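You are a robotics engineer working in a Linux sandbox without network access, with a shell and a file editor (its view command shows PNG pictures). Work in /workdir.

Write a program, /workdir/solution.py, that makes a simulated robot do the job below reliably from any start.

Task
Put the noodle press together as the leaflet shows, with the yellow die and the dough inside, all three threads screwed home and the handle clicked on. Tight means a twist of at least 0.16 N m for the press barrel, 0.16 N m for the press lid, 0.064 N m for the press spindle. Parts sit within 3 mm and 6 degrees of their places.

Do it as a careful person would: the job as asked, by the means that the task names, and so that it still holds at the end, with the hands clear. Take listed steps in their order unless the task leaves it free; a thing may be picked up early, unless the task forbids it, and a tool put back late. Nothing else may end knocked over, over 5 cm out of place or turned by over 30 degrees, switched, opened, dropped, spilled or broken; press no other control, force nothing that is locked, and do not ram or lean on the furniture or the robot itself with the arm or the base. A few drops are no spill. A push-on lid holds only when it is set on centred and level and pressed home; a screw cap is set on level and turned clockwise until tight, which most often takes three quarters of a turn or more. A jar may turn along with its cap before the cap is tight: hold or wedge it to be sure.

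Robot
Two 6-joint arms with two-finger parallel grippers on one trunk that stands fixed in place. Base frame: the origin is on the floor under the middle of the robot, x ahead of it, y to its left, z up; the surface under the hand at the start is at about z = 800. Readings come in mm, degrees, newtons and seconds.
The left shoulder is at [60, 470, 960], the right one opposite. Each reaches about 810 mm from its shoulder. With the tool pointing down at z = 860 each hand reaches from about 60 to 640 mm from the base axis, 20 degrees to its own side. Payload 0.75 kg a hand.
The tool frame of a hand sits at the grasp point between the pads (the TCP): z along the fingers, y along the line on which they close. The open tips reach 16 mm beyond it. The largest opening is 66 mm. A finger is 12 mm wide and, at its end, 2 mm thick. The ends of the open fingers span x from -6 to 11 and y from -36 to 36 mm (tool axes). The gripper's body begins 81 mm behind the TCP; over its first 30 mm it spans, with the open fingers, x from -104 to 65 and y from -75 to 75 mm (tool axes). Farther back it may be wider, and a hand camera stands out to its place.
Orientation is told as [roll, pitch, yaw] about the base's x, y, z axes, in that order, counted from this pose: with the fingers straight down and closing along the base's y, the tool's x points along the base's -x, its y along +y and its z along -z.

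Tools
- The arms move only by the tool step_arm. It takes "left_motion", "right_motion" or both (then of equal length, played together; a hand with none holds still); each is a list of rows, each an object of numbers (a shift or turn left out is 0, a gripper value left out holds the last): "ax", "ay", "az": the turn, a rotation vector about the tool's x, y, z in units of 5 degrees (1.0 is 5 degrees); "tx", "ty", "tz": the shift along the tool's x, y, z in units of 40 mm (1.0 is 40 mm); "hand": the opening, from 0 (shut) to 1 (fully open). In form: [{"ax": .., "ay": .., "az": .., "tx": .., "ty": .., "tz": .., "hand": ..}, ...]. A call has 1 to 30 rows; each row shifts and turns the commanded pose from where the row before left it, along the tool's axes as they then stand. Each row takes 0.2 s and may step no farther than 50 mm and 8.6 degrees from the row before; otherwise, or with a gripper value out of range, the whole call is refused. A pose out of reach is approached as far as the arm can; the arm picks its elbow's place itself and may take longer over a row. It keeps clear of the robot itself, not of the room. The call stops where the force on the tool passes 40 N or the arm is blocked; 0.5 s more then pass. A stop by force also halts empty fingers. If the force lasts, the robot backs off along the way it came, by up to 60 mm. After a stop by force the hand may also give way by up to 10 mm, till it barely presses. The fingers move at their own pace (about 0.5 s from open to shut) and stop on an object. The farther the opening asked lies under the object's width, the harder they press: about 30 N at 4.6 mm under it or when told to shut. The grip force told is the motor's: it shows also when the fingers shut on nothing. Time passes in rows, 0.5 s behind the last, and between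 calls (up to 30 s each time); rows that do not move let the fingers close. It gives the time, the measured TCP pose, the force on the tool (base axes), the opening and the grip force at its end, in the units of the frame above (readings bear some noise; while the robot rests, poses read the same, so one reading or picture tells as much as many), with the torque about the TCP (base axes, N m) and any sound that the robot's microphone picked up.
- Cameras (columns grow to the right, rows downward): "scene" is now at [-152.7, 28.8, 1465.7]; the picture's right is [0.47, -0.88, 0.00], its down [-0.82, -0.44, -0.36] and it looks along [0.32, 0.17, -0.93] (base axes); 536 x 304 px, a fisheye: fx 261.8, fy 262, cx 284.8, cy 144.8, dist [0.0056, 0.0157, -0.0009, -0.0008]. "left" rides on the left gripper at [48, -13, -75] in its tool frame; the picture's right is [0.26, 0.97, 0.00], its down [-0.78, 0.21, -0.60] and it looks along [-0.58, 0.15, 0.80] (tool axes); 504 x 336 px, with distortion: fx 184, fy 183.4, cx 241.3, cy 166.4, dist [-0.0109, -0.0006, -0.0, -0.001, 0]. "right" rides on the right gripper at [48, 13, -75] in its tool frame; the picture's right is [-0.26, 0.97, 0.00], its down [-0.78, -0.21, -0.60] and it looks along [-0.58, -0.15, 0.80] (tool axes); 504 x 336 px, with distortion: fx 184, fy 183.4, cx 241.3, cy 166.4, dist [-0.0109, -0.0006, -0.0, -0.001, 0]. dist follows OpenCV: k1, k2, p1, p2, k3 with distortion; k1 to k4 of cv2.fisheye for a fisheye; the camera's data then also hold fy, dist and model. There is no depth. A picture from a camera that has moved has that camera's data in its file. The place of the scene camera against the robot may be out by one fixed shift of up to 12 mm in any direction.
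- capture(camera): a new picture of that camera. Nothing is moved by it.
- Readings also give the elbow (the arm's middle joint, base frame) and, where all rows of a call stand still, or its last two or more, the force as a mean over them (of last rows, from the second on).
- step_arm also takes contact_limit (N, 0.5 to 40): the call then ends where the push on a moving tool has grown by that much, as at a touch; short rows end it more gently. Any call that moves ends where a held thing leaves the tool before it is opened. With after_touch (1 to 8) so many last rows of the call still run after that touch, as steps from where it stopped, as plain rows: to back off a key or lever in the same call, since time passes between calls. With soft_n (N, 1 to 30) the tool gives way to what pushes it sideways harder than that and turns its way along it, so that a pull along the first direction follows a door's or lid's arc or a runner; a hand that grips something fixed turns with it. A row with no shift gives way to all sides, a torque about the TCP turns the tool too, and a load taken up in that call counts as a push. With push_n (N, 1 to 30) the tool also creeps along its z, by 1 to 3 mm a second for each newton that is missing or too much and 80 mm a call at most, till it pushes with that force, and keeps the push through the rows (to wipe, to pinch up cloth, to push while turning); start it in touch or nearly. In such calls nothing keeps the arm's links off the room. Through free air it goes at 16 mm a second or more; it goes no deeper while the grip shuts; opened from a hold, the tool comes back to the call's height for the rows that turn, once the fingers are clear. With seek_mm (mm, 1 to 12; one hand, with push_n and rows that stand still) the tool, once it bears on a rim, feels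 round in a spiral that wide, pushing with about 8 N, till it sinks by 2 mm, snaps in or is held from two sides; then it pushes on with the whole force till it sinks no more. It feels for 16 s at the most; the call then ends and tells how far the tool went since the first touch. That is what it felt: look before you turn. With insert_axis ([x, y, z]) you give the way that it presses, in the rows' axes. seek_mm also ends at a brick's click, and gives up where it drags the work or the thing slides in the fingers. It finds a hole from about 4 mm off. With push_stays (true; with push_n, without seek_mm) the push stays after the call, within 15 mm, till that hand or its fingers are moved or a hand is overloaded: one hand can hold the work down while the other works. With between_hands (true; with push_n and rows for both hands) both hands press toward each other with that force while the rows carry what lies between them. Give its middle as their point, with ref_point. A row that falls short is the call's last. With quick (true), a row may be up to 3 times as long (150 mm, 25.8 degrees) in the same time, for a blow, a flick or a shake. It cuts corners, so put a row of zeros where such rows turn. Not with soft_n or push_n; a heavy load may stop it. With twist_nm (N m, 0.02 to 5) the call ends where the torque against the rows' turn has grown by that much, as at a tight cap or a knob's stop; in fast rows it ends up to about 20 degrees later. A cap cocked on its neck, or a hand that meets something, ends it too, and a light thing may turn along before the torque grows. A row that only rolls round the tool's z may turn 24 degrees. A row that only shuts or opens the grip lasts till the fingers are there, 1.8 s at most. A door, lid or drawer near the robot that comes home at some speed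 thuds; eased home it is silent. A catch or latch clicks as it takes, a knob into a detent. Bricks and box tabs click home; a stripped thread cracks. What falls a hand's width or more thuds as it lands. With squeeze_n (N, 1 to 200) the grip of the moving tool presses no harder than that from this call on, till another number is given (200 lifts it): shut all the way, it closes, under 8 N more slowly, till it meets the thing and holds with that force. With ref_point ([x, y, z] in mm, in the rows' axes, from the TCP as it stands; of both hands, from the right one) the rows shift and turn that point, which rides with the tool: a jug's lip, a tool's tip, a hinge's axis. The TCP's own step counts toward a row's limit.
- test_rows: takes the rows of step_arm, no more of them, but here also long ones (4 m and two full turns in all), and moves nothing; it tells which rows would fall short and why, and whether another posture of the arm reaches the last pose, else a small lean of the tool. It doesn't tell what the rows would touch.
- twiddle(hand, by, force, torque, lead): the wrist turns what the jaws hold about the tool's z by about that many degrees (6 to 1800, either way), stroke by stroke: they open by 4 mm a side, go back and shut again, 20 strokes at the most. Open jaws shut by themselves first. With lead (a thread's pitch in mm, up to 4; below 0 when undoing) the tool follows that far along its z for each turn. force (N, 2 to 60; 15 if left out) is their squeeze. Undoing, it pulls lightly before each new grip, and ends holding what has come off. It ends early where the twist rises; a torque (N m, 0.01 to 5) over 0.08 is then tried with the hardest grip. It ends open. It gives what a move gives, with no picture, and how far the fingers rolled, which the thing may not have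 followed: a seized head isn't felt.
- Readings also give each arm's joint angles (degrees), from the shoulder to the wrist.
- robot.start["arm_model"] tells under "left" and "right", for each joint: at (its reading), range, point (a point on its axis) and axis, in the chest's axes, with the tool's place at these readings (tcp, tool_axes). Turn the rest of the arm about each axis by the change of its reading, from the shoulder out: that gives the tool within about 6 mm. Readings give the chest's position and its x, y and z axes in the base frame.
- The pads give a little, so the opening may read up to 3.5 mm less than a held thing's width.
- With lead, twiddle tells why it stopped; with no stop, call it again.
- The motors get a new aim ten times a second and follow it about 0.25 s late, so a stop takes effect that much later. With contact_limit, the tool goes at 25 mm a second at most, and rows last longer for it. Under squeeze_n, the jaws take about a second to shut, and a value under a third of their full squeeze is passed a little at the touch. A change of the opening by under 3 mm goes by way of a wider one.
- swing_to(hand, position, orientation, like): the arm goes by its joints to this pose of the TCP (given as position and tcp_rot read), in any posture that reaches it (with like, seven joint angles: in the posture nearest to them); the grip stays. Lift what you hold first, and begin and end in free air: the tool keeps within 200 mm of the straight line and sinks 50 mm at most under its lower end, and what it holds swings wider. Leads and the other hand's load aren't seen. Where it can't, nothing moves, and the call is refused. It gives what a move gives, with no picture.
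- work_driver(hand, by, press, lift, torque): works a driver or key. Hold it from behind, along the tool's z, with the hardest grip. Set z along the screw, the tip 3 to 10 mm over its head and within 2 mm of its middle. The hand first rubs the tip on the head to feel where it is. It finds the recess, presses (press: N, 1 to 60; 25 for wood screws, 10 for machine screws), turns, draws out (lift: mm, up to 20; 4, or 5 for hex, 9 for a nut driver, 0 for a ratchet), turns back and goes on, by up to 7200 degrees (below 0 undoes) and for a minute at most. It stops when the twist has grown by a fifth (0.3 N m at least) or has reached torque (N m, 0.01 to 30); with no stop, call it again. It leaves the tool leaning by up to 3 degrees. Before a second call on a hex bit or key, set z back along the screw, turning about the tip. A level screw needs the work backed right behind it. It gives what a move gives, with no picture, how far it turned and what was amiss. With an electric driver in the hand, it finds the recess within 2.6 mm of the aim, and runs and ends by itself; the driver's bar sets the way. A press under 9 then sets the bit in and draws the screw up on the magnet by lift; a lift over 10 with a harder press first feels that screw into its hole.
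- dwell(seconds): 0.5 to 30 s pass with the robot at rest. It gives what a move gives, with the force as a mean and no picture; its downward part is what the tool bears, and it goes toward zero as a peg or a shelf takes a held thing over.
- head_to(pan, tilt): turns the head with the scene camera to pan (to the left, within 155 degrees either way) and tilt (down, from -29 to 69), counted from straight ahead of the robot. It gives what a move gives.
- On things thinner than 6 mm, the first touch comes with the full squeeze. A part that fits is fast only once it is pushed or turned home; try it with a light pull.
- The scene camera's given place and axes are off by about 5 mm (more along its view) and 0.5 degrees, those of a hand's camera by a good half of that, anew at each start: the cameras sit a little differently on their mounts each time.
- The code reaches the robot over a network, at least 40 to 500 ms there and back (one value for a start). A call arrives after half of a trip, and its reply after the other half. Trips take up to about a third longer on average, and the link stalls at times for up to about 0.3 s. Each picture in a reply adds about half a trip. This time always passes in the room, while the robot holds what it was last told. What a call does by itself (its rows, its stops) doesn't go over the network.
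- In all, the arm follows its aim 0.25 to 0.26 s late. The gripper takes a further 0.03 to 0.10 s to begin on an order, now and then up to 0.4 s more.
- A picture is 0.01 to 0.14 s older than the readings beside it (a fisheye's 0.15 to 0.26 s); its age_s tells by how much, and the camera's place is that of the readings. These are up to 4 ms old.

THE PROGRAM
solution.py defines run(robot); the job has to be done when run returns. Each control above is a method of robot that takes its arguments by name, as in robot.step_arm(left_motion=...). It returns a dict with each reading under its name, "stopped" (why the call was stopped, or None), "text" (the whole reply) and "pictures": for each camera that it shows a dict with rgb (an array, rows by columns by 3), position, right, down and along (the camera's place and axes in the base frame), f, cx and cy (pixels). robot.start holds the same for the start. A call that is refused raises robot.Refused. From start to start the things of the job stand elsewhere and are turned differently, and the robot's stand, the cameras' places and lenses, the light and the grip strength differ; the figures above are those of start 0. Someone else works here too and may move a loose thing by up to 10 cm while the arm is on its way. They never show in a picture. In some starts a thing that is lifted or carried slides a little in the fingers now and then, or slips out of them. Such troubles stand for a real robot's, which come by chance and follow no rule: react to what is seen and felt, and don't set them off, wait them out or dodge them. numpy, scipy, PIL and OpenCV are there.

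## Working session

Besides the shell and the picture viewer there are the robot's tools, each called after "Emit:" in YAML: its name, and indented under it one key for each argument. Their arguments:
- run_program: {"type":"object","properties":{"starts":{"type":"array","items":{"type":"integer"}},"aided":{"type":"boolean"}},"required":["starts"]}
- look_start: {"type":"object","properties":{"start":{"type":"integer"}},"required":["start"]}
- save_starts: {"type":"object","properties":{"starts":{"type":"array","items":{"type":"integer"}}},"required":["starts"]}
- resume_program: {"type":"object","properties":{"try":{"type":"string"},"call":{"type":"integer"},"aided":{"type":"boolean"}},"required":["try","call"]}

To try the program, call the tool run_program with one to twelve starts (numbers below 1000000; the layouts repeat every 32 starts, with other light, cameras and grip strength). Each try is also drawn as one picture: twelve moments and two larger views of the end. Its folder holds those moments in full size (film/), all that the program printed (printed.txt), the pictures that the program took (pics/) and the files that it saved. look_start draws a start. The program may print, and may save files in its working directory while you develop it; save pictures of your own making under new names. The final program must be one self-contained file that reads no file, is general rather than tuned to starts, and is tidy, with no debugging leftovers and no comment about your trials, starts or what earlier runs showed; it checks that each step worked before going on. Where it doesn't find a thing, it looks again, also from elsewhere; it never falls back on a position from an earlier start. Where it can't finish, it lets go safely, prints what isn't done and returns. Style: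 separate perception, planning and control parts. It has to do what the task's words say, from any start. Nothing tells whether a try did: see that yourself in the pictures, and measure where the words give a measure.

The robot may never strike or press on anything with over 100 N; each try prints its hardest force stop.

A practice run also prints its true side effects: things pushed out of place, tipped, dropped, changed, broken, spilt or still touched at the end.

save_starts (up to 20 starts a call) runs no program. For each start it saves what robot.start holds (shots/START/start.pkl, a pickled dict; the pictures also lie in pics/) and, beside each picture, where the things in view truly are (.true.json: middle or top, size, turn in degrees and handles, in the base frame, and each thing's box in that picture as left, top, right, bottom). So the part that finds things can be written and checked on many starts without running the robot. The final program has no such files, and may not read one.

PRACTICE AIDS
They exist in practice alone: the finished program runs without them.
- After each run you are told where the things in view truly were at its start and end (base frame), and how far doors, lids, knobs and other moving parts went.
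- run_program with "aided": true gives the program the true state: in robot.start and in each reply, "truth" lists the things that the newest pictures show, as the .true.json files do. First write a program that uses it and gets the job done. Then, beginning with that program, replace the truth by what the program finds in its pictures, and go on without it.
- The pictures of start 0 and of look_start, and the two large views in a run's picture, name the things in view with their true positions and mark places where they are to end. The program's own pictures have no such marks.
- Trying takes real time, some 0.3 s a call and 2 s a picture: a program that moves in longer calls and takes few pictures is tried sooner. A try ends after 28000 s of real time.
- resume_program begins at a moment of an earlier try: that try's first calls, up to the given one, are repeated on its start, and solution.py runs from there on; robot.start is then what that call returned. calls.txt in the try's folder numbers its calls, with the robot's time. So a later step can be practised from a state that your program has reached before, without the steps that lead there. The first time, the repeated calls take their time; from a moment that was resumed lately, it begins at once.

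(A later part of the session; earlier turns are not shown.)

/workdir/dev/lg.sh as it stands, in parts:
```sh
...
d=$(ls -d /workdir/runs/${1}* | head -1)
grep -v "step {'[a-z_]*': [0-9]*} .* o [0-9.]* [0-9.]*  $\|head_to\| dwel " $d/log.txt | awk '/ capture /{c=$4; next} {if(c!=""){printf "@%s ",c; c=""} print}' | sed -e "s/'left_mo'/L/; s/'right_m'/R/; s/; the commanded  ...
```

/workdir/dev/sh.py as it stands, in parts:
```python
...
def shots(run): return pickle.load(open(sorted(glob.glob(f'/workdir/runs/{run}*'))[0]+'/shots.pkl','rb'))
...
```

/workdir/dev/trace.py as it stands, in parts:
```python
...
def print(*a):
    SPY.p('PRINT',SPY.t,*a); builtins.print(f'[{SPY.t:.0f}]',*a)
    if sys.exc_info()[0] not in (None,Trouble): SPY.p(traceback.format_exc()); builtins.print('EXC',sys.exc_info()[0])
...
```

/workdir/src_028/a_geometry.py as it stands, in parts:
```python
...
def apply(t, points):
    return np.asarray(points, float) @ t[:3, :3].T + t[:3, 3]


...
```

Emit:
run_program:
  starts: [1,2,5,7,8,10,11,14,15,16,22,25]
  aided: true

```text
start 1: the program ran to its end; ended at 1900 s after 745 calls; force stops 0; side effects: noodle lid on the floor; picture: runs/028_start1/film.png
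truly, at the start (base frame, mm): noodle press stand middle [455.0, 198.0, 841.0], turned -88.0 degrees; yellow noodle die middle [460.0, 578.0, 808.0], turned -80.0 degrees; dough log middle [322.0, 280.0, 825.0], turned 102.0 degrees; press piston middle [335.0, 137.0, 812.0], turned -154.0 degrees; press barrel middle [586.0, -12.0, 850.0], turned 34.0 degrees; press lid middle [445.0, -212.0, 821.0], turned 68.0 degrees; press spindle middle [387.0, 67.0, 846.0], turned -150.0 degrees; press handle middle [311.0, -148.0, 816.0], turned 100.0 degrees; white draining board middle [425.0, -75.0, 820.0], turned -90.0 degrees; blue noodle die middle [380.0, 340.0, 818.0], turned -90.0 degrees; white draining board middle [425.0, 415.0, 805.0], turned -90.0 degrees; green noodle die middle [380.0, 490.0, 818.0], turned -90.0 degrees
truly, at the end (base frame, mm): noodle press stand middle [454.0, 198.0, 841.0], turned -88.0 degrees; press piston middle [455.0, 198.0, 954.0], turned -175.0 degrees; press barrel middle [454.0, 198.0, 920.0], turned -123.0 degrees; press spindle middle [387.0, 67.0, 846.0], turned -150.0 degrees; press handle middle [311.0, -148.0, 816.0], turned 100.0 degrees; green noodle die middle [380.0, 490.0, 818.0], turned -90.0 degrees; blue noodle die middle [380.0, 340.0, 818.0], turned -90.0 degrees; white draining board middle [425.0, 415.0, 805.0], turned -90.0 degrees
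truly, parts that move: kitchen scale tare button slides from 0 (shut) to 2 (open) mm: -0 at the start, -0 to -0 on the way, -0 at the end; kettle switch turns from 0 (shut) to 14 (open) degrees: 0 at the start, 0 to 0 on the way, 0 at the end; kettle lid turns from 0 (shut) to 82 (open) degrees: -0 at the start, -0 to -0 on the way, -0 at the end; left wide cupboard door turns from 0 (shut) to 108 (open) degrees: 0 at the start, 0 to 0 on the way, 0 at the end; top drawer slides from 0 (shut) to 595 (open) mm: 0 at the start, 0 to 0 on the way, 0 at the end; right wide cupboard door turns from 0 (shut) to 108 (open) degrees: 0 at the start, 0 to 0 on the way, -0 at the end; carton flap turns from 0 (shut) to 170 (open) degrees: 0 at the start, 0 to 0 on the way, 0 at the end; second drawer slides from 0 (shut) to 595 (open) mm: 0 at the start, 0 to 0 on the way, 0 at the end
[980] lid: it does not get into the hand as it should
[1458] lid: it does not get into the hand as it should
cut short

start 2: the program ran to its end; ended at 1014 s after 524 calls; force stops 0; side effects: none; picture: runs/028_start2/film.png
truly, at the start (base frame, mm): noodle press stand middle [385.0, 121.0, 841.0], turned -93.0 degrees; yellow noodle die middle [544.0, 110.0, 808.0], turned -94.0 degrees; dough log middle [285.0, 359.0, 835.0], turned -129.0 degrees; press piston middle [268.0, 128.0, 812.0], turned 99.0 degrees; press barrel middle [540.0, -8.0, 850.0], turned 170.0 degrees; press lid middle [426.0, -257.0, 822.0], turned -168.0 degrees; press spindle middle [257.0, -65.0, 846.0], turned 24.0 degrees; press handle middle [312.0, -224.0, 826.0], turned 72.0 degrees; white draining board middle [375.0, -125.0, 820.0], turned -90.0 degrees; blue noodle die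 middle [330.0, 290.0, 818.0], turned -90.0 degrees; white draining board middle [375.0, 365.0, 805.0], turned -90.0 degrees; green noodle die middle [330.0, 440.0, 818.0], turned -90.0 degrees; large folded baking paper sheet middle [582.0, 75.0, 800.0], its own corners [[503.0, -105.0, 800.0], [503.0, -105.0, 800.0], [502.0, 255.0, 800.0], [502.0, 255.0, 800.0]], 52% lying open
truly, at the end (base frame, mm): noodle press stand middle [385.0, 120.0, 841.0], turned -94.0 degrees; press barrel middle [385.0, 120.0, 920.0], turned -61.0 degrees; press lid middle [385.0, 120.0, 974.0], turned 16.0 degrees; press spindle middle [385.0, 120.0, 1013.0], turned 29.0 degrees; press handle middle [385.0, 120.0, 1061.0], turned -93.0 degrees; green noodle die middle [330.0, 440.0, 818.0], turned -90.0 degrees; white draining board middle [375.0, 365.0, 805.0], turned -90.0 degrees; blue noodle die middle [330.0, 290.0, 818.0], turned -90.0 degrees; noodle press leaflet middle [590.0, 485.0, 933.0], turned -90.0 degrees
truly, parts that move: kettle switch turns from 0 (shut) to 14 (open) degrees: 0 at the start, 0 to 0 on the way, 0 at the end; kettle lid turns from 0 (shut) to 82 (open) degrees: -0 at the start, -0 to -0 on the way, -0 at the end; kitchen scale tare button slides from 0 (shut) to 2 (open) mm: -0 at the start, -0 to -0 on the way, -0 at the end; top drawer slides from 0 (shut) to 595 (open) mm: 0 at the start, 0 to 0 on the way, 0 at the end; left wide cupboard door turns from 0 (shut) to 108 (open) degrees: 0 at the start, 0 to 0 on the way, 0 at the end; right wide cupboard door turns from 0 (shut) to 108 (open) degrees: 0 at the start, 0 to 0 on the way, 0 at the end; second drawer slides from 0 (shut) to 595 (open) mm: 0 at the start, 0 to 0 on the way,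 0 at the end
[1014] The press is put together.

start 5: the program ran to its end; ended at 694 s after 392 calls; force stops 0; side effects: none; picture: runs/028_start5/film.png
truly, at the start (base frame, mm): noodle press stand middle [463.0, 154.0, 841.0], turned 85.0 degrees; yellow noodle die middle [549.0, 509.0, 818.0], turned -79.0 degrees; dough log middle [437.0, 401.0, 835.0], turned 174.0 degrees; press piston middle [668.0, 221.0, 812.0], turned 166.0 degrees; press barrel middle [548.0, -11.0, 860.0], turned 118.0 degrees; press lid middle [550.0, -152.0, 825.0], turned 96.0 degrees; press spindle middle [463.0, -129.0, 856.0], turned -152.0 degrees; press handle middle [386.0, -80.0, 826.0], turned -64.0 degrees; blue noodle die middle [426.0, 327.0, 818.0], turned -91.0 degrees; white draining board middle [473.0, 401.0, 805.0], turned -91.0 degrees; green noodle die middle [430.0, 477.0, 818.0], turned -91.0 degrees
truly, at the end (base frame, mm): noodle press stand middle [449.0, 167.0, 841.0], turned 82.0 degrees; yellow noodle die middle [497.0, 318.0, 818.0], turned -110.0 degrees; dough log middle [437.0, 401.0, 835.0], turned 174.0 degrees; press piston middle [668.0, 221.0, 812.0], turned 166.0 degrees; press barrel middle [548.0, -11.0, 860.0], turned 118.0 degrees; press lid middle [550.0, -152.0, 825.0], turned 96.0 degrees; press spindle middle [463.0, -129.0, 856.0], turned -152.0 degrees; press handle middle [386.0, -80.0, 826.0], turned -64.0 degrees; green noodle die middle [430.0, 477.0, 818.0], turned -91.0 degrees; blue noodle die middle [426.0, 327.0, 818.0], turned -91.0 degrees; white draining board middle [473.0, 401.0, 805.0], turned -91.0 degrees
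truly, parts that move: kettle switch turns from 0 (shut) to 14 (open) degrees: 0 at the start, 0 to 0 on the way, 0 at the end; kitchen scale tare button slides from 0 (shut) to 2 (open) mm: -0 at the start, -0 to -0 on the way, -0 at the end; kettle lid turns from 0 (shut) to 82 (open) degrees: -0 at the start, -0 to -0 on the way, -0 at the end
[290] die: it does not go on
[370] die: it does not go on
[440] die: it does not go on
[515] die: it does not go on
[598] die: it does not go on
[666] die: it does not go on
[694] Not done: die, barrel, dough, piston, lid, spindle, handle

start 7: the program ran to its end; ended at 1357 s after 666 calls; force stops 0; side effects: none; picture: runs/028_start7/film.png
truly, at the start (base frame, mm): noodle press stand middle [400.0, 102.0, 841.0], turned -104.0 degrees; yellow noodle die middle [370.0, 536.0, 808.0], turned -168.0 degrees; dough log middle [384.0, 355.0, 835.0], turned -165.0 degrees; press piston middle [496.0, 239.0, 819.0], turned 78.0 degrees; press barrel middle [441.0, -105.0, 860.0], turned -22.0 degrees; press lid middle [366.0, -211.0, 825.0], turned -38.0 degrees; press spindle middle [541.0, 180.0, 846.0], turned 7.0 degrees; press handle middle [533.0, 52.0, 816.0], turned -94.0 degrees; blue noodle die middle [380.0, 283.0, 818.0], turned -87.0 degrees; white draining board middle [421.0, 360.0, 805.0], turned -87.0 degrees; white draining board middle [426.0, -167.0, 820.0], turned -101.0 degrees; green noodle die middle [372.0, 433.0, 818.0], turned -87.0 degrees; noodle press leaflet middle [640.0, 485.0, 933.0], turned -90.0 degrees; large folded baking paper sheet middle [632.0, 75.0, 800.0], its own corners [[553.0, -105.0, 800.0], [553.0, -105.0, 800.0], [552.0, 255.0, 800.0],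 [552.0, 255.0, 800.0]], 52% lying open
truly, at the end (base frame, mm): noodle press stand middle [398.0, 101.0, 841.0], turned -105.0 degrees; press barrel middle [398.0, 101.0, 920.0], turned -102.0 degrees; press lid middle [398.0, 101.0, 974.0], turned 67.0 degrees; press spindle middle [410.0, -43.0, 815.0], turned 43.0 degrees; press handle middle [533.0, 52.0, 816.0], turned -94.0 degrees; green noodle die middle [372.0, 433.0, 818.0], turned -87.0 degrees; white draining board middle [421.0, 360.0, 805.0], turned -87.0 degrees; blue noodle die middle [380.0, 283.0, 818.0], turned -87.0 degrees; noodle press leaflet middle [640.0, 485.0, 933.0], turned -90.0 degrees
truly, parts that move: kettle switch turns from 0 (shut) to 14 (open) degrees: 0 at the start, 0 to 0 on the way, 0 at the end; kitchen scale tare button slides from 0 (shut) to 2 (open) mm: -0 at the start, -0 to -0 on the way, -0 at the end; left wide cupboard door turns from 0 (shut) to 108 (open) degrees: 0 at the start, 0 to 0 on the way, 0 at the end; top drawer slides from 0 (shut) to 595 (open) mm: 0 at the start, 0 to 0 on the way, 0 at the end; second drawer slides from 0 (shut) to 595 (open) mm: 0 at the start, 0 to 0 on the way, 0 at the end; kettle lid turns from 0 (shut) to 82 (open) degrees: -0 at the start, -0 to -0 on the way, -0 at the end; right wide cupboard door turns from 0 (shut) to 108 (open) degrees: 0 at the start, 0 to 0 on the way, 0 at the end
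[856] spindle: it does not go on
[906] spindle: it does not go on
[972] spindle: it does not sit right on the press
[1170] spindle: the fingers met something on the way to it
[1255] spindle: there is no way to grasp it
[1342] spindle: there is no way to grasp it
[1357] Not done: spindle, handle

start 8: the program ran to its end; ended at 1141 s after 497 calls; force stops 0; side effects: none; picture: runs/028_start8/film.png
truly, at the start (base frame, mm): noodle press stand middle [339.0, 65.0, 841.0], turned 5.0 degrees; yellow noodle die middle [350.0, 256.0, 818.0], turned -48.0 degrees; dough log middle [354.0, 327.0, 835.0], turned -76.0 degrees; press piston middle [327.0, 431.0, 822.0], turned -95.0 degrees; press barrel middle [365.0, -76.0, 860.0], turned 136.0 degrees; press lid middle [487.0, -131.0, 816.0], turned -10.0 degrees; press spindle middle [417.0, -218.0, 856.0], turned -127.0 degrees; press handle middle [260.0, -246.0, 826.0], turned -104.0 degrees; white draining board middle [325.0, -175.0, 820.0], turned -90.0 degrees; blue noodle die middle [262.0, 251.0, 818.0], turned -91.0 degrees; white draining board middle [309.0, 325.0, 805.0], turned -91.0 degrees; large folded baking paper sheet middle [532.0, 25.0, 800.0], its own corners [[453.0, -155.0, 800.0], [453.0, -155.0, 800.0], [452.0, 205.0, 800.0], [452.0, 205.0, 800.0]], 52% lying open; green noodle die middle [266.0, 401.0, 818.0], turned -91.0 degrees; noodle press leaflet middle [531.0, 426.0, 933.0], turned -88.0 degrees; kettle switch middle [653.0, 233.0, 838.0], turned to 0.0 degrees (shut 0.0, open 14.0); unwrapped baking paper roll middle [665.0, -215.0, 825.0], turned 0.0 degrees
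truly, at the end (base frame, mm): noodle press stand middle [338.0, 66.0, 841.0], turned 5.0 degrees; press barrel middle [338.0, 66.0, 920.0], turned 165.0 degrees; press lid middle [338.0, 66.0, 974.0], turned 59.0 degrees; press spindle middle [338.0, 66.0, 1013.0], turned 7.0 degrees; press handle middle [338.0, 66.0, 1061.0], turned 50.0 degrees; green noodle die middle [266.0, 401.0, 818.0], turned -91.0 degrees; white draining board middle [309.0, 325.0, 805.0], turned -91.0 degrees; noodle press leaflet middle [531.0, 426.0, 933.0], turned -88.0 degrees; blue noodle die middle [262.0, 251.0, 818.0], turned -91.0 degrees; white draining board middle [325.0, -175.0, 820.0], turned -90.0 degrees
truly, parts that move: kettle switch turns from 0 (shut) to 14 (open) degrees: 0 at the start, 0 to 0 on the way, 0 at the end; kitchen scale tare button slides from 0 (shut) to 2 (open) mm: -0 at the start, -0 to -0 on the way, -0 at the end; kettle lid turns from 0 (shut) to 82 (open) degrees: -0 at the start, -0 to -0 on the way, -0 at the end
[259] barrel: the fingers met something on the way to it
[1141] The press is put together.

start 10: the program ran to its end; ended at 1359 s after 665 calls; force stops 0; side effects: none; picture: runs/028_start10/film.png
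truly, at the start (base frame, mm): noodle press stand middle [354.0, 114.0, 841.0], turned 6.0 degrees; yellow noodle die middle [376.0, 432.0, 818.0], turned -60.0 degrees; dough log middle [348.0, 547.0, 820.0], turned -7.0 degrees; press piston middle [218.0, 104.0, 812.0], turned 166.0 degrees; press barrel middle [371.0, -284.0, 850.0], turned 115.0 degrees; press lid middle [439.0, -31.0, 821.0], turned -101.0 degrees; press spindle middle [366.0, -89.0, 856.0], turned -155.0 degrees; press handle middle [251.0, -210.0, 826.0], turned 137.0 degrees; white draining board middle [318.0, -121.0, 820.0], turned -91.0 degrees; blue noodle die middle [267.0, 304.0, 818.0], turned -91.0 degrees; white draining board middle [313.0, 378.0, 805.0], turned -91.0 degrees; green noodle die middle [269.0, 454.0, 818.0], turned -91.0 degrees; large folded baking paper sheet middle [532.0, 75.0, 800.0], its own corners [[453.0, -105.0, 800.0], [453.0, -105.0, 800.0], [452.0, 255.0, 800.0], [452.0, 255.0, 800.0]], 52% lying open; noodle press leaflet middle [540.0, 485.0, 933.0], turned -90.0 degrees; kettle switch middle [653.0, 282.0, 838.0], turned to 0.0 degrees (shut 0.0, open 14.0); kettle lid middle [751.0, 334.0, 1015.0], turned to -0.0 degrees (shut 0.0, open 82.0)
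truly, at the end (base frame, mm): noodle press stand middle [355.0, 114.0, 841.0], turned 6.0 degrees; press barrel middle [355.0, 114.0, 920.0], turned -14.0 degrees; press lid middle [355.0, 114.0, 974.0], turned -149.0 degrees; press spindle middle [355.0, 114.0, 1013.0], turned -131.0 degrees; press handle middle [355.0, 114.0, 1061.0], turned 6.0 degrees; green noodle die middle [269.0, 454.0, 818.0], turned -91.0 degrees; white draining board middle [313.0, 378.0, 805.0], turned -91.0 degrees; blue noodle die middle [267.0, 304.0, 818.0], turned -91.0 degrees; noodle press leaflet middle [540.0, 485.0, 933.0], turned -90.0 degrees
truly, parts that move: kettle switch turns from 0 (shut) to 14 (open) degrees: 0 at the start, 0 to 0 on the way, 0 at the end; kettle lid turns from 0 (shut) to 82 (open) degrees: -0 at the start, -0 to -0 on the way, -0 at the end; kitchen scale tare button slides from 0 (shut) to 2 (open) mm: -0 at the start, -0 to -0 on the way, -0 at the end; carton flap turns from 0 (shut) to 170 (open) degrees: 0 at the start, 0 to 0 on the way, 0 at the end
[365] barrel: it does not go on
[396] barrel: it cannot be set on the way it is held
[990] spindle: it does not go on
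[1053] spindle: it does not go on
[1359] The press is put together.

start 11: the program ran to its end; ended at 945 s after 466 calls; force stops 0; side effects: none; picture: runs/028_start11/film.png
truly, at the start (base frame, mm): noodle press stand middle [301.0, 62.0, 841.0], turned 98.0 degrees; yellow noodle die middle [350.0, 219.0, 818.0], turned 177.0 degrees; dough log middle [454.0, 180.0, 825.0], turned 15.0 degrees; press piston middle [208.0, 269.0, 820.0], turned -91.0 degrees; press barrel middle [423.0, -119.0, 860.0], turned -113.0 degrees; press lid middle [402.0, -311.0, 822.0], turned -24.0 degrees; press spindle middle [363.0, -204.0, 856.0], turned 144.0 degrees; press handle middle [267.0, -296.0, 826.0], turned -165.0 degrees; blue noodle die middle [265.0, 254.0, 818.0], turned -90.0 degrees; white draining board middle [343.0, -183.0, 820.0], turned -90.0 degrees; white draining board middle [310.0, 330.0, 805.0], turned -90.0 degrees; green noodle die middle [265.0, 404.0, 818.0], turned -90.0 degrees; large folded baking paper sheet middle [532.0, 25.0, 800.0], its own corners [[453.0, -155.0, 800.0], [453.0, -155.0, 800.0], [452.0, 205.0, 800.0], [452.0, 205.0, 800.0]], 52% lying open; noodle press leaflet middle [540.0, 435.0, 933.0], turned -90.0 degrees; kettle switch middle [653.0, 232.0, 838.0], turned to 0.0 degrees (shut 0.0, open 14.0)
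truly, at the end (base frame, mm): noodle press stand middle [299.0, 63.0, 841.0], turned 96.0 degrees; press barrel middle [299.0, 63.0, 920.0], turned -133.0 degrees; press lid middle [299.0, 63.0, 974.0], turned -167.0 degrees; press spindle middle [299.0, 63.0, 1013.0], turned -25.0 degrees; press handle middle [299.0, 63.0, 1061.0], turned 96.0 degrees; green noodle die middle [265.0, 404.0, 818.0], turned -90.0 degrees; white draining board middle [310.0, 329.0, 805.0], turned -90.0 degrees; noodle press leaflet middle [540.0, 435.0, 933.0], turned -90.0 degrees; blue noodle die middle [265.0, 254.0, 818.0], turned -90.0 degrees; white draining board middle [343.0, -183.0, 820.0], turned -90.0 degrees
truly, parts that move: kettle switch turns from 0 (shut) to 14 (open) degrees: 0 at the start, 0 to 0 on the way, 0 at the end; kitchen scale tare button slides from 0 (shut) to 2 (open) mm: -0 at the start, -0 to -0 on the way, -0 at the end; kettle lid turns from 0 (shut) to 82 (open) degrees: -0 at the start, -0 to -0 on the way, -0 at the end; carton flap turns from 0 (shut) to 170 (open) degrees: 0 at the start, 0 to 0 on the way, 0 at the end
[944] The press is put together.

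start 14: the program ran to its end; ended at 1349 s after 690 calls; force stops 0; side effects: none; picture: runs/028_start14/film.png
truly, at the start (base frame, mm): noodle press stand middle [486.0, 59.0, 841.0], turned -96.0 degrees; yellow noodle die middle [364.0, 283.0, 810.0], turned 178.0 degrees; dough log middle [518.0, 487.0, 825.0], turned -19.0 degrees; press piston middle [624.0, 157.0, 812.0], turned -129.0 degrees; press barrel middle [515.0, -351.0, 850.0], turned 129.0 degrees; press lid middle [396.0, -133.0, 824.0], turned 111.0 degrees; press spindle middle [496.0, -129.0, 856.0], turned 47.0 degrees; press handle middle [389.0, -336.0, 816.0], turned 71.0 degrees; blue noodle die middle [430.0, 240.0, 818.0], turned -90.0 degrees; white draining board middle [497.0, -170.0, 820.0], turned -91.0 degrees; white draining board middle [475.0, 315.0, 805.0], turned -90.0 degrees; green noodle die middle [430.0, 390.0, 818.0], turned -90.0 degrees
truly, at the end (base frame, mm): noodle press stand middle [416.0, 113.0, 841.0], turned -95.0 degrees; press barrel middle [416.0, 113.0, 920.0], turned -50.0 degrees; press lid middle [416.0, 113.0, 974.0], turned 34.0 degrees; press spindle middle [416.0, 113.0, 1013.0], turned 8.0 degrees; press handle middle [416.0, 113.0, 1061.0], turned 10.0 degrees; green noodle die middle [430.0, 391.0, 818.0], turned -90.0 degrees; white draining board middle [475.0, 315.0, 805.0], turned -90.0 degrees; blue noodle die middle [430.0, 241.0, 818.0], turned -90.0 degrees; dish cloth middle [249.0, 775.0, 811.0], its own corners [[196.0, 809.0, 801.0], [181.0, 741.0, 803.0], [276.0, 664.0, 803.0], [355.0, 872.0, 801.0]], 51% lying open
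truly, parts that move: kettle switch turns from 0 (shut) to 14 (open) degrees: 0 at the start, 0 to 0 on the way, 0 at the end; kettle lid turns from 0 (shut) to 82 (open) degrees: -0 at the start, -0 to -0 on the way, -0 at the end; kitchen scale tare button slides from 0 (shut) to 2 (open) mm: -0 at the start, -0 to -0 on the way, -0 at the end; left wide cupboard door turns from 0 (shut) to 108 (open) degrees: 0 at the start, 0 to 0 on the way, 0 at the end; top drawer slides from 0 (shut) to 595 (open) mm: 0 at the start, 0 to 0 on the way, 0 at the end; carton flap turns from 0 (shut) to 170 (open) degrees: 0 at the start, 0 to 0 on the way, 0 at the end; second drawer slides from 0 (shut) to 595 (open) mm: 0 at the start, 0 to 0 on the way, 0 at the end; right wide cupboard door turns from 0 (shut) to 108 (open) degrees: 0 at the start, 0 to 0 on the way, 0 at the end
[917] spindle: it does not go on
[1067] spindle: the fingers met something on the way to it
[1100] spindle: the fingers met something on the way to it
[1348] The press is put together.

start 15: the program ran to its end; ended at 952 s after 493 calls; force stops 0; side effects: none; picture: runs/028_start15/film.png
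truly, at the start (base frame, mm): noodle press stand middle [368.0, 117.0, 841.0], turned -86.0 degrees; yellow noodle die middle [360.0, 373.0, 818.0], turned 0.0 degrees; dough log middle [441.0, 399.0, 835.0], turned 81.0 degrees; press piston middle [522.0, 110.0, 812.0], turned 52.0 degrees; press barrel middle [374.0, -215.0, 860.0], turned -84.0 degrees; press lid middle [499.0, -75.0, 816.0], turned 76.0 degrees; press spindle middle [494.0, -164.0, 846.0], turned -143.0 degrees; press handle middle [293.0, -165.0, 826.0], turned -79.0 degrees; white draining board middle [360.0, -121.0, 820.0], turned -91.0 degrees; blue noodle die middle [330.0, 289.0, 818.0], turned -86.0 degrees; white draining board middle [369.0, 367.0, 805.0], turned -86.0 degrees; large folded baking paper sheet middle [582.0, 75.0, 800.0], its own corners [[503.0, -105.0, 800.0], [503.0, -105.0, 800.0], [502.0, 255.0, 800.0], [502.0, 255.0, 800.0]], 52% lying open; green noodle die middle [319.0, 439.0, 818.0], turned -86.0 degrees
truly, at the end (base frame, mm): noodle press stand middle [365.0, 116.0, 841.0], turned -88.0 degrees; press barrel middle [365.0, 116.0, 920.0], turned 104.0 degrees; press lid middle [365.0, 116.0, 974.0], turned 108.0 degrees; press spindle middle [365.0, 116.0, 1013.0], turned 134.0 degrees; press handle middle [365.0, 116.0, 1061.0], turned -88.0 degrees; green noodle die middle [319.0, 439.0, 818.0], turned -86.0 degrees; white draining board middle [369.0, 367.0, 805.0], turned -86.0 degrees; blue noodle die middle [330.0, 289.0, 818.0], turned -86.0 degrees; noodle press leaflet middle [590.0, 485.0, 933.0], turned -90.0 degrees
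truly, parts that move: kitchen scale tare button slides from 0 (shut) to 2 (open) mm: -0 at the start, -0 to -0 on the way, -0 at the end; kettle switch turns from 0 (shut) to 14 (open) degrees: 0 at the start, 0 to 0 on the way, 0 at the end; kettle lid turns from 0 (shut) to 82 (open) degrees: -0 at the start, -0 to -0 on the way, -0 at the end; left wide cupboard door turns from 0 (shut) to 108 (open) degrees: 0 at the start, 0 to 0 on the way, 0 at the end; top drawer slides from 0 (shut) to 595 (open) mm: 0 at the start, 0 to 0 on the way, 0 at the end; second drawer slides from 0 (shut) to 595 (open) mm: 0 at the start, 0 to 0 on the way, 0 at the end
[952] The press is put together.

start 16: the program ran to its end; ended at 1001 s after 523 calls; force stops 0; side effects: none; picture: runs/028_start16/film.png
truly, at the start (base frame, mm): noodle press stand middle [361.0, 156.0, 841.0], turned -82.0 degrees; yellow noodle die middle [218.0, 306.0, 813.0], turned -88.0 degrees; dough log middle [384.0, 273.0, 829.0], turned 171.0 degrees; press piston middle [338.0, 412.0, 822.0], turned -79.0 degrees; press barrel middle [360.0, -160.0, 860.0], turned 131.0 degrees; press lid middle [270.0, -135.0, 825.0], turned -28.0 degrees; press spindle middle [232.0, 123.0, 846.0], turned -146.0 degrees; press handle middle [466.0, -212.0, 816.0], turned 80.0 degrees; white draining board middle [321.0, -84.0, 820.0], turned -90.0 degrees; blue noodle die middle [280.0, 340.0, 818.0], turned -90.0 degrees; white draining board middle [325.0, 415.0, 805.0], turned -90.0 degrees; green noodle die middle [280.0, 490.0, 818.0], turned -90.0 degrees; noodle press leaflet middle [540.0, 535.0, 933.0], turned -90.0 degrees; kettle switch middle [654.0, 332.0,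 838.0], turned to 0.0 degrees (shut 0.0, open 14.0); kettle lid middle [751.0, 384.0, 1015.0], turned to -0.0 degrees (shut 0.0, open 82.0); large folded baking paper sheet middle [532.0, 125.0, 800.0], its own corners [[453.0, -55.0, 800.0], [453.0, -55.0, 800.0], [452.0, 305.0, 800.0], [452.0, 305.0, 800.0]], 52% lying open
truly, at the end (base frame, mm): noodle press stand middle [361.0, 156.0, 841.0], turned -82.0 degrees; press barrel middle [361.0, 156.0, 920.0], turned 71.0 degrees; press lid middle [361.0, 156.0, 974.0], turned -138.0 degrees; press spindle middle [361.0, 156.0, 1013.0], turned 170.0 degrees; press handle middle [361.0, 156.0, 1061.0], turned 97.0 degrees; green noodle die middle [280.0, 490.0, 818.0], turned -90.0 degrees; white draining board middle [325.0, 415.0, 805.0], turned -90.0 degrees; blue noodle die middle [280.0, 340.0, 818.0], turned -90.0 degrees; noodle press leaflet middle [540.0, 535.0, 933.0], turned -90.0 degrees
truly, parts that move: kettle switch turns from 0 (shut) to 14 (open) degrees: 0 at the start, 0 to 0 on the way, 0 at the end; kettle lid turns from 0 (shut) to 82 (open) degrees: -0 at the start, -0 to -0 on the way, -0 at the end; kitchen scale tare button slides from 0 (shut) to 2 (open) mm: -0 at the start, -0 to -0 on the way, -0 at the end; carton flap turns from 0 (shut) to 170 (open) degrees: 0 at the start, 0 to 0 on the way, 0 at the end
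[839] spindle: it binds before it is home
[1001] The press is put together.

start 22: the program ran to its end; ended at 1603 s after 653 calls; force stops 0; side effects: none; picture: runs/028_start22/film.png
truly, at the start (base frame, mm): noodle press stand middle [340.0, 56.0, 841.0], turned -91.0 degrees; yellow noodle die middle [395.0, 197.0, 813.0], turned 10.0 degrees; dough log middle [391.0, 291.0, 835.0], turned -174.0 degrees; press piston middle [503.0, 59.0, 812.0], turned 137.0 degrees; press barrel middle [374.0, -114.0, 860.0], turned -156.0 degrees; press lid middle [389.0, -209.0, 825.0], turned 53.0 degrees; press spindle middle [539.0, 19.0, 811.0], turned 163.0 degrees; press handle middle [276.0, -261.0, 826.0], turned 51.0 degrees; white draining board middle [363.0, -190.0, 820.0], turned -89.0 degrees; blue noodle die middle [331.0, 249.0, 818.0], turned -90.0 degrees; white draining board middle [376.0, 324.0, 805.0], turned -90.0 degrees; green noodle die middle [331.0, 399.0, 818.0], turned -90.0 degrees; large folded baking paper sheet middle [583.0, 26.0, 800.0], its own corners [[505.0, -155.0, 800.0], [505.0, -155.0, 800.0], [500.0, 205.0, 800.0], [500.0, 205.0, 800.0]], 52% lying open; noodle press leaflet middle [590.0, 435.0, 933.0], turned -90.0 degrees
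truly, at the end (base frame, mm): noodle press stand middle [343.0, 89.0, 841.0], turned -106.0 degrees; press barrel middle [343.0, 89.0, 920.0], turned -141.0 degrees; press lid middle [343.0, 89.0, 974.0], turned -100.0 degrees; press spindle middle [343.0, 89.0, 1013.0], turned 29.0 degrees; press handle middle [343.0, 89.0, 1061.0], turned -105.0 degrees; green noodle die middle [331.0, 399.0, 818.0], turned -90.0 degrees; white draining board middle [376.0, 324.0, 805.0], turned -90.0 degrees; blue noodle die middle [331.0, 249.0, 818.0], turned -90.0 degrees; noodle press leaflet middle [590.0, 435.0, 933.0], turned -90.0 degrees; white draining board middle [363.0, -190.0, 820.0], turned -89.0 degrees
truly, parts that move: kettle switch turns from 0 (shut) to 14 (open) degrees: 0 at the start, 0 to 0 on the way, 0 at the end; kitchen scale tare button slides from 0 (shut) to 2 (open) mm: -0 at the start, -0 to -0 on the way, -0 at the end; top drawer slides from 0 (shut) to 595 (open) mm: 0 at the start, 0 to 0 on the way, 0 at the end; kettle lid turns from 0 (shut) to 82 (open) degrees: -0 at the start, -0 to -0 on the way, -0 at the end; left wide cupboard door turns from 0 (shut) to 108 (open) degrees: 0 at the start, 0 to 0 on the way, 0 at the end; second drawer slides from 0 (shut) to 595 (open) mm: 0 at the start, 0 to 0 on the way, 0 at the end; right wide cupboard door turns from 0 (shut) to 108 (open) degrees: 0 at the start, 0 to 0 on the way, 0 at the end
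[234] die: the press is not where it was
[432] barrel: the fingers met something on the way to it
[1602] The press is put together.

start 25: the program ran to its end; ended at 1235 s after 542 calls; force stops 0; side effects: none; picture: runs/028_start25/film.png
truly, at the start (base frame, mm): noodle press stand middle [479.0, 63.0, 841.0], turned -93.0 degrees; yellow noodle die middle [363.0, 265.0, 814.0], turned 87.0 degrees; dough log middle [483.0, 231.0, 835.0], turned -80.0 degrees; press piston middle [399.0, 342.0, 822.0], turned -162.0 degrees; press barrel middle [475.0, -368.0, 850.0], turned 135.0 degrees; press lid middle [554.0, -205.0, 825.0], turned -127.0 degrees; press spindle middle [365.0, -13.0, 846.0], turned -3.0 degrees; press handle middle [381.0, -220.0, 826.0], turned -98.0 degrees; blue noodle die middle [423.0, 268.0, 818.0], turned -91.0 degrees; white draining board middle [475.0, -175.0, 820.0], turned -90.0 degrees; white draining board middle [469.0, 342.0, 805.0], turned -91.0 degrees; green noodle die middle [426.0, 418.0, 818.0], turned -91.0 degrees
truly, at the end (base frame, mm): noodle press stand middle [395.0, 133.0, 841.0], turned -91.0 degrees; press barrel middle [395.0, 133.0, 920.0], turned 74.0 degrees; press lid middle [395.0, 133.0, 974.0], turned -152.0 degrees; press spindle middle [395.0, 133.0, 1013.0], turned -97.0 degrees; press handle middle [395.0, 133.0, 1061.0], turned -91.0 degrees; green noodle die middle [426.0, 418.0, 818.0], turned -91.0 degrees; blue noodle die middle [423.0, 268.0, 818.0], turned -91.0 degrees; white draining board middle [469.0, 342.0, 805.0], turned -91.0 degrees; dish cloth middle [249.0, 775.0, 811.0], its own corners [[196.0, 809.0, 801.0], [181.0, 741.0, 803.0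], [276.0, 664.0, 803.0], [355.0, 872.0, 801.0]], 51% lying open
truly, parts that move: kettle switch turns from 0 (shut) to 14 (open) degrees: 0 at the start, 0 to 0 on the way, 0 at the end; kettle lid turns from 0 (shut) to 82 (open) degrees: -0 at the start, -0 to -0 on the way, -0 at the end; left wide cupboard door turns from 0 (shut) to 108 (open) degrees: 0 at the start, 0 to 0 on the way, 0 at the end; top drawer slides from 0 (shut) to 595 (open) mm: 0 at the start, 0 to 0 on the way, 0 at the end; carton flap turns from 0 (shut) to 170 (open) degrees: 0 at the start, 0 to 0 on the way, 0 at the end; second drawer slides from 0 (shut) to 595 (open) mm: 0 at the start, 0 to 0 on the way, 0 at the end; right wide cupboard door turns from 0 (shut) to 108 (open) degrees: 0 at the start, 0 to 0 on the way, 0 at the end
[1234] The press is put together.
```

```bash
cd /workdir; cat > dev/s <<'E'
#!/bin/bash
# s RUN FROM TO [n]: log between two patterns, without calls
/workdir/dev/l $1 ${W:-150} | sed -n "/$2/,/$3/p" | grep -v '^ *#\|^bears\|^> release\|^> recover' | sed 's/ cpu[0-9.=]*//' | head -${4:-60}
E
chmod +x dev/s; dev/s 028_start5 'carry_out die' PRINT 45
```

```text
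> carry_out die t=126.2
dragging now 4.49 by [-32.5 42.5 0] 1.55 left w43.4 lean0 tool-tilt0 hd0 
@21 find_press s0.87 sh0.83 d[0.1 0.1 0 0 -0.1 0.3]
approach True [1.2 -0.6 2.5 0.2 0.1 -0.1] 
@22 find_press s0.88 sh0.84 d[-25.4 -21.6 -0.3 0.1 0 -3]
observe REJECTED 
@24 examine die r60 s0.96 [561.2 507.2 818.6] t4 T[549 509 818] t0 y-79 z10
direct 1.50 left w44 lean30 tool-tilt30 hd0
@25 refine pick n1 s0.96 sh1.00 d[0.5 -1 0.7 -0.4 -0.9 0] 
refine pick n3 s0.96 sh1.00 d[0.1 0 0 -0.1 -0.3 -0] 
approach True [3.1 -0.7 1.1 0.1 0.4 0.2] 
@26 refit_held die s0.83 sh0.84 d[1.1 0.4 0.2 -0.5 -1.6 -0.1] [560.7 506.9 867.4] t1 T[549 509 866] t1 y-79 z58 
> set_on die t=218.3
@27 refit_held die s0.78 sh0.84 d[-0.1 0 -0.1 -0.1 0.6 0] [460.8 166.4 909.4] t1 T[451 170 910] t2 y-117 z101 
find_press s0.88 sh0.41 d[-0.2 -0.9 0.4 0.1 -0.1 -0.2]
sight rel[3.7 -0.6 101.2] t1.2 
@28 refit_held die s0.83 sh0.84 d[0 -0.1 0.1 -0.3 -0.1 0] [458.6 163 897.8] t0 T[449 167 898] t1 y-118 z90 
find_press s0.85 sh0.43 d[-0.6 0 0.2 -0.1 0 -0]
sight rel[0.2 0.4 89.8] t0.5
lowest_level 76 
lower 80.5 (to 70) rel[0.3 0.6 80.5] 
@29 refit_held die s0.82 sh0.81 d[-0.4 -0.1 0.2 0.1 0.2 0] [458.4 163 888.5] t0 T[449 166 889] t1 y-117 z80 
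find_press s0.83 sh0.40 d[-0.1 -0.1 0.1 0.4 -0.1 0.1]
sight rel[0.1 0.5 80.6] t0.4
lower 80.5 (to 70) rel[0.4 0.3 80.5] 
@30 refit_held die s0.81 sh0.81 d[0 0 0 -0.1 0 0] [459.2 162.4 888] t1 T[450 166 889] t1 y-117 z80 
find_press s0.82 sh0.40 d[-0.1 -0.1 -0.2 0.2 -0.1 0]
sight rel[-0.2 0 80.4] t0.5
lower 82.3 (to 70) rel[1.2 2.2 82.3] 
@31 refit_held die s0.85 sh0.85 d[0.1 0.1 -0.1 0.1 -0.1 -0] [463.2 161.9 889.7] t0 T[454 166 890] t1 y-117 z82 
find_press s0.81 sh0.40 d[0 -0.1 0 -0.1 0 -0.1]
sight rel[-0.1 -4 82] t0.1 
lower 80.4 (to 70) rel[3.3 0.6 80.4] 
@32 refit_held die s0.83 sh0.82 d[0 -0.1 0 0 -0.1 0] [459.9 162.3 888.2] t1 T[450 166 889] t0 y-117 z80 
find_press s0.81 sh0.40 d[-0.2 -0.2 -0.1 0.5 -0.2 0.1]
sight rel[0 -0.6 80.5] t1.6
lower 81.9 (to 70) rel[2.6 1.6 81.9] 
@33 refit_held die s0.85 sh0.84 d[-0.1 0 0.1 0 -0.1 -0] [463.5 163.7 889.8] t1 T[454 167 890] t1 y-117 z82 
find_press s0.82 sh0.40 d[0.1 0 0.2 0 -0.1 -0.1]
sight rel[1.8 -3.9 81.8] t0.8
lower 81.9 (to 70) rel[-0.7 0 81.9] 
@34 refit_held die s0.82 sh0.81 d[0.1 0 0 0 -0.1 -0] [456.8 160.1 889.9] t0 T[447 164 890] t1 y-118 z82 
find_press s0.82 sh0.41 d[0.5 0.4 0.2 -0.2 0.4 -0.2]
sight rel[-3 2 81.9] t0.5
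@35 refit_held die s0.82 sh0.81 d[-0.2 0 0.1 0 0.1 0] [464.5 171.6 890.2] t1 T[455 175 890] t2 y-118 z81 
```

```bash
cd /workdir; dev/s 028_start1 'carry_out lid' PRINT 50
```

```text
> carry_out lid t=510.2
dragging now 1.98 stay 
@63 examine lid r60 s0.88 [451.9 -213.8 825] t12 T[445 -212 821] t12 y68 z-2
direct inf none
relay 1.38 right w26 lean0 tool-tilt12 hd88
@64 refine pick n1 s0.91 sh1.00 d[-2.4 2.3 -1.5 0.8 0.9 -0] 
refine pick n3 s0.89 sh1.00 d[0.1 0 0.1 -0.2 -0.5 -0.1] 
approach True [0.2 0.4 -0.2 0.1 0.1 -0] 
@65 refit_held lid s0.85 sh0.79 d[-0.2 -0.1 1.5 -0.4 0.4 0] [447.7 -215.8 873.5] t11 T[443 -212 870] t12 y67 z47 
> put_down 
resting_place [252 8 815.8] t0
@66 refit_held lid s0.86 sh0.79 d[-0.1 0.1 0.4 -0.2 -0.1 0] [254 6.7 843.9] t1 T[248 9 841] t1 y56 z25 
lower -18.4 (to -18) rel[-0.5 -0.2 -18.4] 
@68 examine lid r60 s0.01 [198.5 -29.8 825.6] t89 T[288 -26 15] t180 y117 z-800
@77 find lid s0.61 [515 130.7 831] t90 T[288 -26 15] t180 y117 z-800
__init__ edge 192 
@79 examine lid r60 s0.00 [481.4 188.7 837.3] t84 T[288 -26 15] t180 y117 z-800
@88 find lid s0.57 [513.5 128.4 834] t92 T[288 -26 15] t180 y117 z-800
__init__ edge 192
@90 examine lid r60 s0.20 [496.6 121.8 829.1] t77 T[288 -26 15] t180 y117 z-800
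@99 find lid s0.88 [523.5 176.6 830.2] t132 T[288 -26 15] t180 y117 z-800
__init__ edge 192 
@101 examine lid r60 s0.05 [528.1 218.3 828.2] t143 T[288 -26 15] t180 y117 z-800
@110 find lid s0.53 [508.3 128.4 822.8] t140 T[288 -26 15] t180 y117 z-800
__init__ edge 192
@112 examine lid r60 s0.15 [508.3 125.6 835.9] t85 T[288 -26 15] t180 y117 z-800
@121 find lid s0.67 [515.9 131.5 829.7] t90 T[288 -26 15] t180 y117 z-800
__init__ edge 192
@123 examine lid r60 s0.00 [514.9 135.8 833.9] t87 T[288 -26 15] t180 y117 z-800
PRINT 979.8 lid: it does not get into the hand as it should
> carry_out lid t=986.7
dragging now 1.98 stay 
@132 find lid s0.69 [515 131.5 829.8] t94 T[288 -26 15] t180 y117 z-800
__init__ edge 192 
@134 examine lid r60 s0.27 [485.8 125 815] t79 T[288 -26 15] t180 y117 z-800
@143 find lid s0.68 [515.5 131.8 829.6] t93 T[288 -26 15] t180 y117 z-800
__init__ edge 192
@145 examine lid r60 s0.01 [493.8 172.6 838.1] t88 T[288 -26 15] t180 y117 z-800
@154 find lid s0.65 [507.4 129.6 822.7] t142 T[288 -26 15] t180 y117 z-800
__init__ edge 192
@156 examine lid r60 s0.19 [502 126.7 835.8] t89 T[288 -26 15] t180 y117 z-800
@165 find lid s0.64 [516.1 131.9 829.2] t92 T[288 -26 15] t180 y117 z-800
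__init__ edge 192
@167 examine lid r60 s0.00 [492.1 182.8 835.5] t84 T[288 -26 15] t180 y117 z-800
@176 find lid s0.68 [515.6 131.3 830] t94 T[288 -26 15] t180 y117 z-800
__init__ edge 192 
@178 examine lid r60 s0.67 [433.9 125.3 828.7] t87 T[288 -26 15] t180 y117 z-800
@180 examine lid r60 s0.24 [437.9 124.4 827.6] t91 T[288 -26 15] t180 y117 z-800
@189 find lid s0.75 [513.4 132.6 827.9] t93 T[288 -26 15] t180 y117 z-800
__init__ edge 192 
```

```bash
cd /workdir; for s in 7 10 14; do echo == $s; dev/l 028_start$s 140 | sed -n '/set_on spindle/,/screw spindle\|PRINT.*sit/p' | grep '^lower\|^sight\|PRINT\|find_on\|^@.*held\|^direct' | sed 's/ cpu[0-9.=]*//; s/refit_held spindle//; s/ sh0.* \[/ [/; s/(to 181)//' | awk '/^lower/{printf "L%s%s %s ", $2, $3, $4; next}{print}' | head -32; done
```

```text
== 7
@94  s0.65 [394.2 97.8 1058.9] t1 T[397 103 1058] t1 y-13 z212 
sight rel[0.8 -0.8 212.1] t0.9 
@95  s0.68 [393.4 97.6 1043.3] t0 T[396 103 1043] t0 y-13 z196 
sight rel[1.1 1.1 196.8] t0.3 
L189.1rel[-2.1 0.3 L189rel[-1 0.1 L191.5rel[0.6 -0.2 L188.9rel[1.3 0.1 L190.6rel[0.6 0.1 L189.3rel[-1.1 0.6 L188.9rel[1.2 3.1 PRINT 856.5 spindle: it does not go on
@96  s0.80 [393 98.1 1053.6] t8 T[396 104 1052] t8 y-11 z204 
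sight rel[5.1 5.5 207.6] t8
@97  s0.84 [393.7 97.2 1042.6] t0 T[397 102 1042] t1 y-12 z195 
sight rel[-3.7 2.5 195.4] t1.5
L188.8rel[-1.4 0.3 L188.8rel[0.8 0.5 L188.9rel[-0.4 0.5 L188.9rel[-0.4 0.8 L188.7rel[-1.2 -1.3 L188.6rel[-0.6 -0.3 L188.6rel[-1.2 -0.6 PRINT 905.6 spindle: it does not go on
@98  s0.84 sh1.00 d[3.8 -0.2 0.5 -0.3 -3.1 0.1] [397 99.3 1055.8] t3 T[401 104 1054] t4 y-39 z207 
sight rel[6.2 -2.1 208.6] t3 
@99  s0.83 sh1.00 d[0 0.1 0 0.1 0 -0] [393.9 94.4 1039.3] t1 T[398 99 1038] t1 y-39 z192 
sight rel[-1.4 0.8 192.7] t0.9
L189.9rel[-3.3 0.3 L189.6rel[-0.6 1.2 L189.6rel[-0.6 0 L189.4rel[-3.3 -0.1 L189.2rel[-2.9 1.6 L189.2rel[-0.2 2 L188.3rel[-5.4 0.1 find_on_press spindle s0.22 sh1.00 [-0.2 0.2 170.2] t1.5 T[410 -42 815] t94 y41 z-6 
find_on_press spindle s0.02 [0.3 -0.2 186.3] t0.9 T[410 -42 815] t94 y41 z-6 
find_on_press spindle s0.00 [-0.2 0.6 166.6] t1.9 T[410 -42 815] t94 y41 z-6 
PRINT 971.6 spindle: it does not sit right on the press
== 10
@100  s0.83 [349.5 114.4 1060.8] t1 T[354 114 1060] t2 y107 z213 
sight rel[-0.1 1.2 214.6] t1.3
@101  s0.83 [351.1 112.7 1042.7] t0 T[355 112 1041] t1 y107 z195 
sight rel[-0.3 0.6 196.3] t1.3 
L187.6rel[0.5 -0.8 L190.2rel[0.9 1.1 L190.3rel[0.2 0.1 L191.7rel[0.6 1.4 L190.3rel[-0.1 -0.5 L187.6rel[0.6 1.1 L187.9rel[-0.1 2.8 PRINT 990.4 spindle: it does not go on
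@102  s0.65 [348.8 113.5 1054.2] t0 T[354 113 1054] t2 y-130 z207 
sight rel[-1 -0.8 208.2] t0.5 
@103  s0.65 [349.3 113.9 1042.9] t1 T[354 114 1043] t3 y-131 z196 
sight rel[-0.1 -0.8 196.9] t0.4
L189.4rel[-1.1 -0.9 L189.1rel[-2 0 L189.2rel[-0.9 -0.4 L189.2rel[-2.4 1.4 L189.1rel[-0.6 0.9 L189.4rel[-0.1 0.7 L189rel[-1.3 0.5 PRINT 1052.8 spindle: it does not go on
@104  s0.72 [347 113.8 1054.6] t6 T[351 114 1055] t7 y-131 z207 
sight rel[-6.5 1.5 208.9] t6.1
@105  s0.70 [349.5 114.7 1040.9] t1 T[354 115 1041] t3 y-131 z194 
sight rel[-0.2 0.7 194.5] t0.7
L189.4rel[-1.6 0.7 L186.6rel[-1.9 -0.2 find_on_press spindle s0.68 [-1 0.1 185.8] t0.7 T[355 114 1033] t0 y-131 z187 
== 14
@103  s0.72 [416.9 119.2 1057.2] t0 T[418 118 1057] t1 y-51 z211 
sight rel[3.4 0.9 210.8] t0.3 
@104  s0.73 [418.1 115.1 1042.6] t0 T[419 114 1043] t1 y-52 z197 
sight rel[-0.8 -0.2 196.4] t0.3 
L188.4rel[-1.6 0.8 L188.1rel[0 0.1 L187.9rel[-0.3 -0.8 L187.9rel[-0.9 -0.4 L188rel[0.6 -0.4 L187.9rel[-0.2 -0.1 L188.4rel[1.7 -0.8 PRINT 916.7 spindle: it does not go on
@105  s0.77 [415.6 117.2 1053.4] t4 T[416 116 1054] t5 y9 z207 
sight rel[3 3.5 207.3] t4 
@106  s0.72 [416.3 116.2 1045.8] t0 T[417 115 1046] t1 y9 z200 
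sight rel[0.5 0.5 199.5] t0.2 
L188.3rel[-1.6 -0.1 L185.7rel[-0.5 -0.1 find_on_press spindle s0.70 [-0.5 -0.2 186.5] t0.6 T[418 114 1033] t0 y10 z187 
```

```bash
cd /workdir; sed -n '/set_on spindle/,/PRINT/p' runs/028_start10/log.txt | sed -n '/sight rel\[-0.3/,$p' | sed "s/step {'left_mo': //; s/'contact': //; s/ T \[.*\] o / o /; s/stopped in row/STOP/; s/\] \[.*\] F/] F/" | cut -c1-105 | head -48; cd dev; OMP_NUM_THREADS=1 python3 sh.py 028_start7 95 97 99 z=45 first; OMP_NUM_THREADS=1 python3 - <<'E'
from sh import *
for run,ii in (('028_start7',(95,97,99)),('028_start10',(101,103,105)),('028_start14',(104,106))):
  S=shots(run)
  for i in ii:
    T={t['name']:t for t in S[i]['truth']}; F={n:S[i]['camera']@w for n,_,w in S[i]['fits']}
    print(run,i,'true',np.subtract(T['press spindle']['centre'],T['press lid']['centre'])[:2],'est',(apply(F['held'],46*Z)-apply(F['press'],174*Z))[:2], 'lid t',T['press lid']['tilt'])
E
```

```text
028_start7 95 true [-2.  2.] est [-0.74  1.19] lid t 0
028_start7 97 true [-1.  1.] est [-3.72 -3.91] lid t 0
028_start7 99 true [ 0. -2.] est [-0.78 -1.67] lid t 0
028_start10 101 true [ 1. -2.] est [-1.17  0.91] lid t 0
028_start10 103 true [-1.  0.] est [-0.37 -0.45] lid t 0
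028_start10 105 true [-1.  1.] est [-0.64  0.11] lid t 0
028_start14 104 true [1. 0.] est [ 0.07 -0.5 ] lid t 0
028_start14 106 true [-1.  1.] est [-0.66  0.72] lid t 0
```

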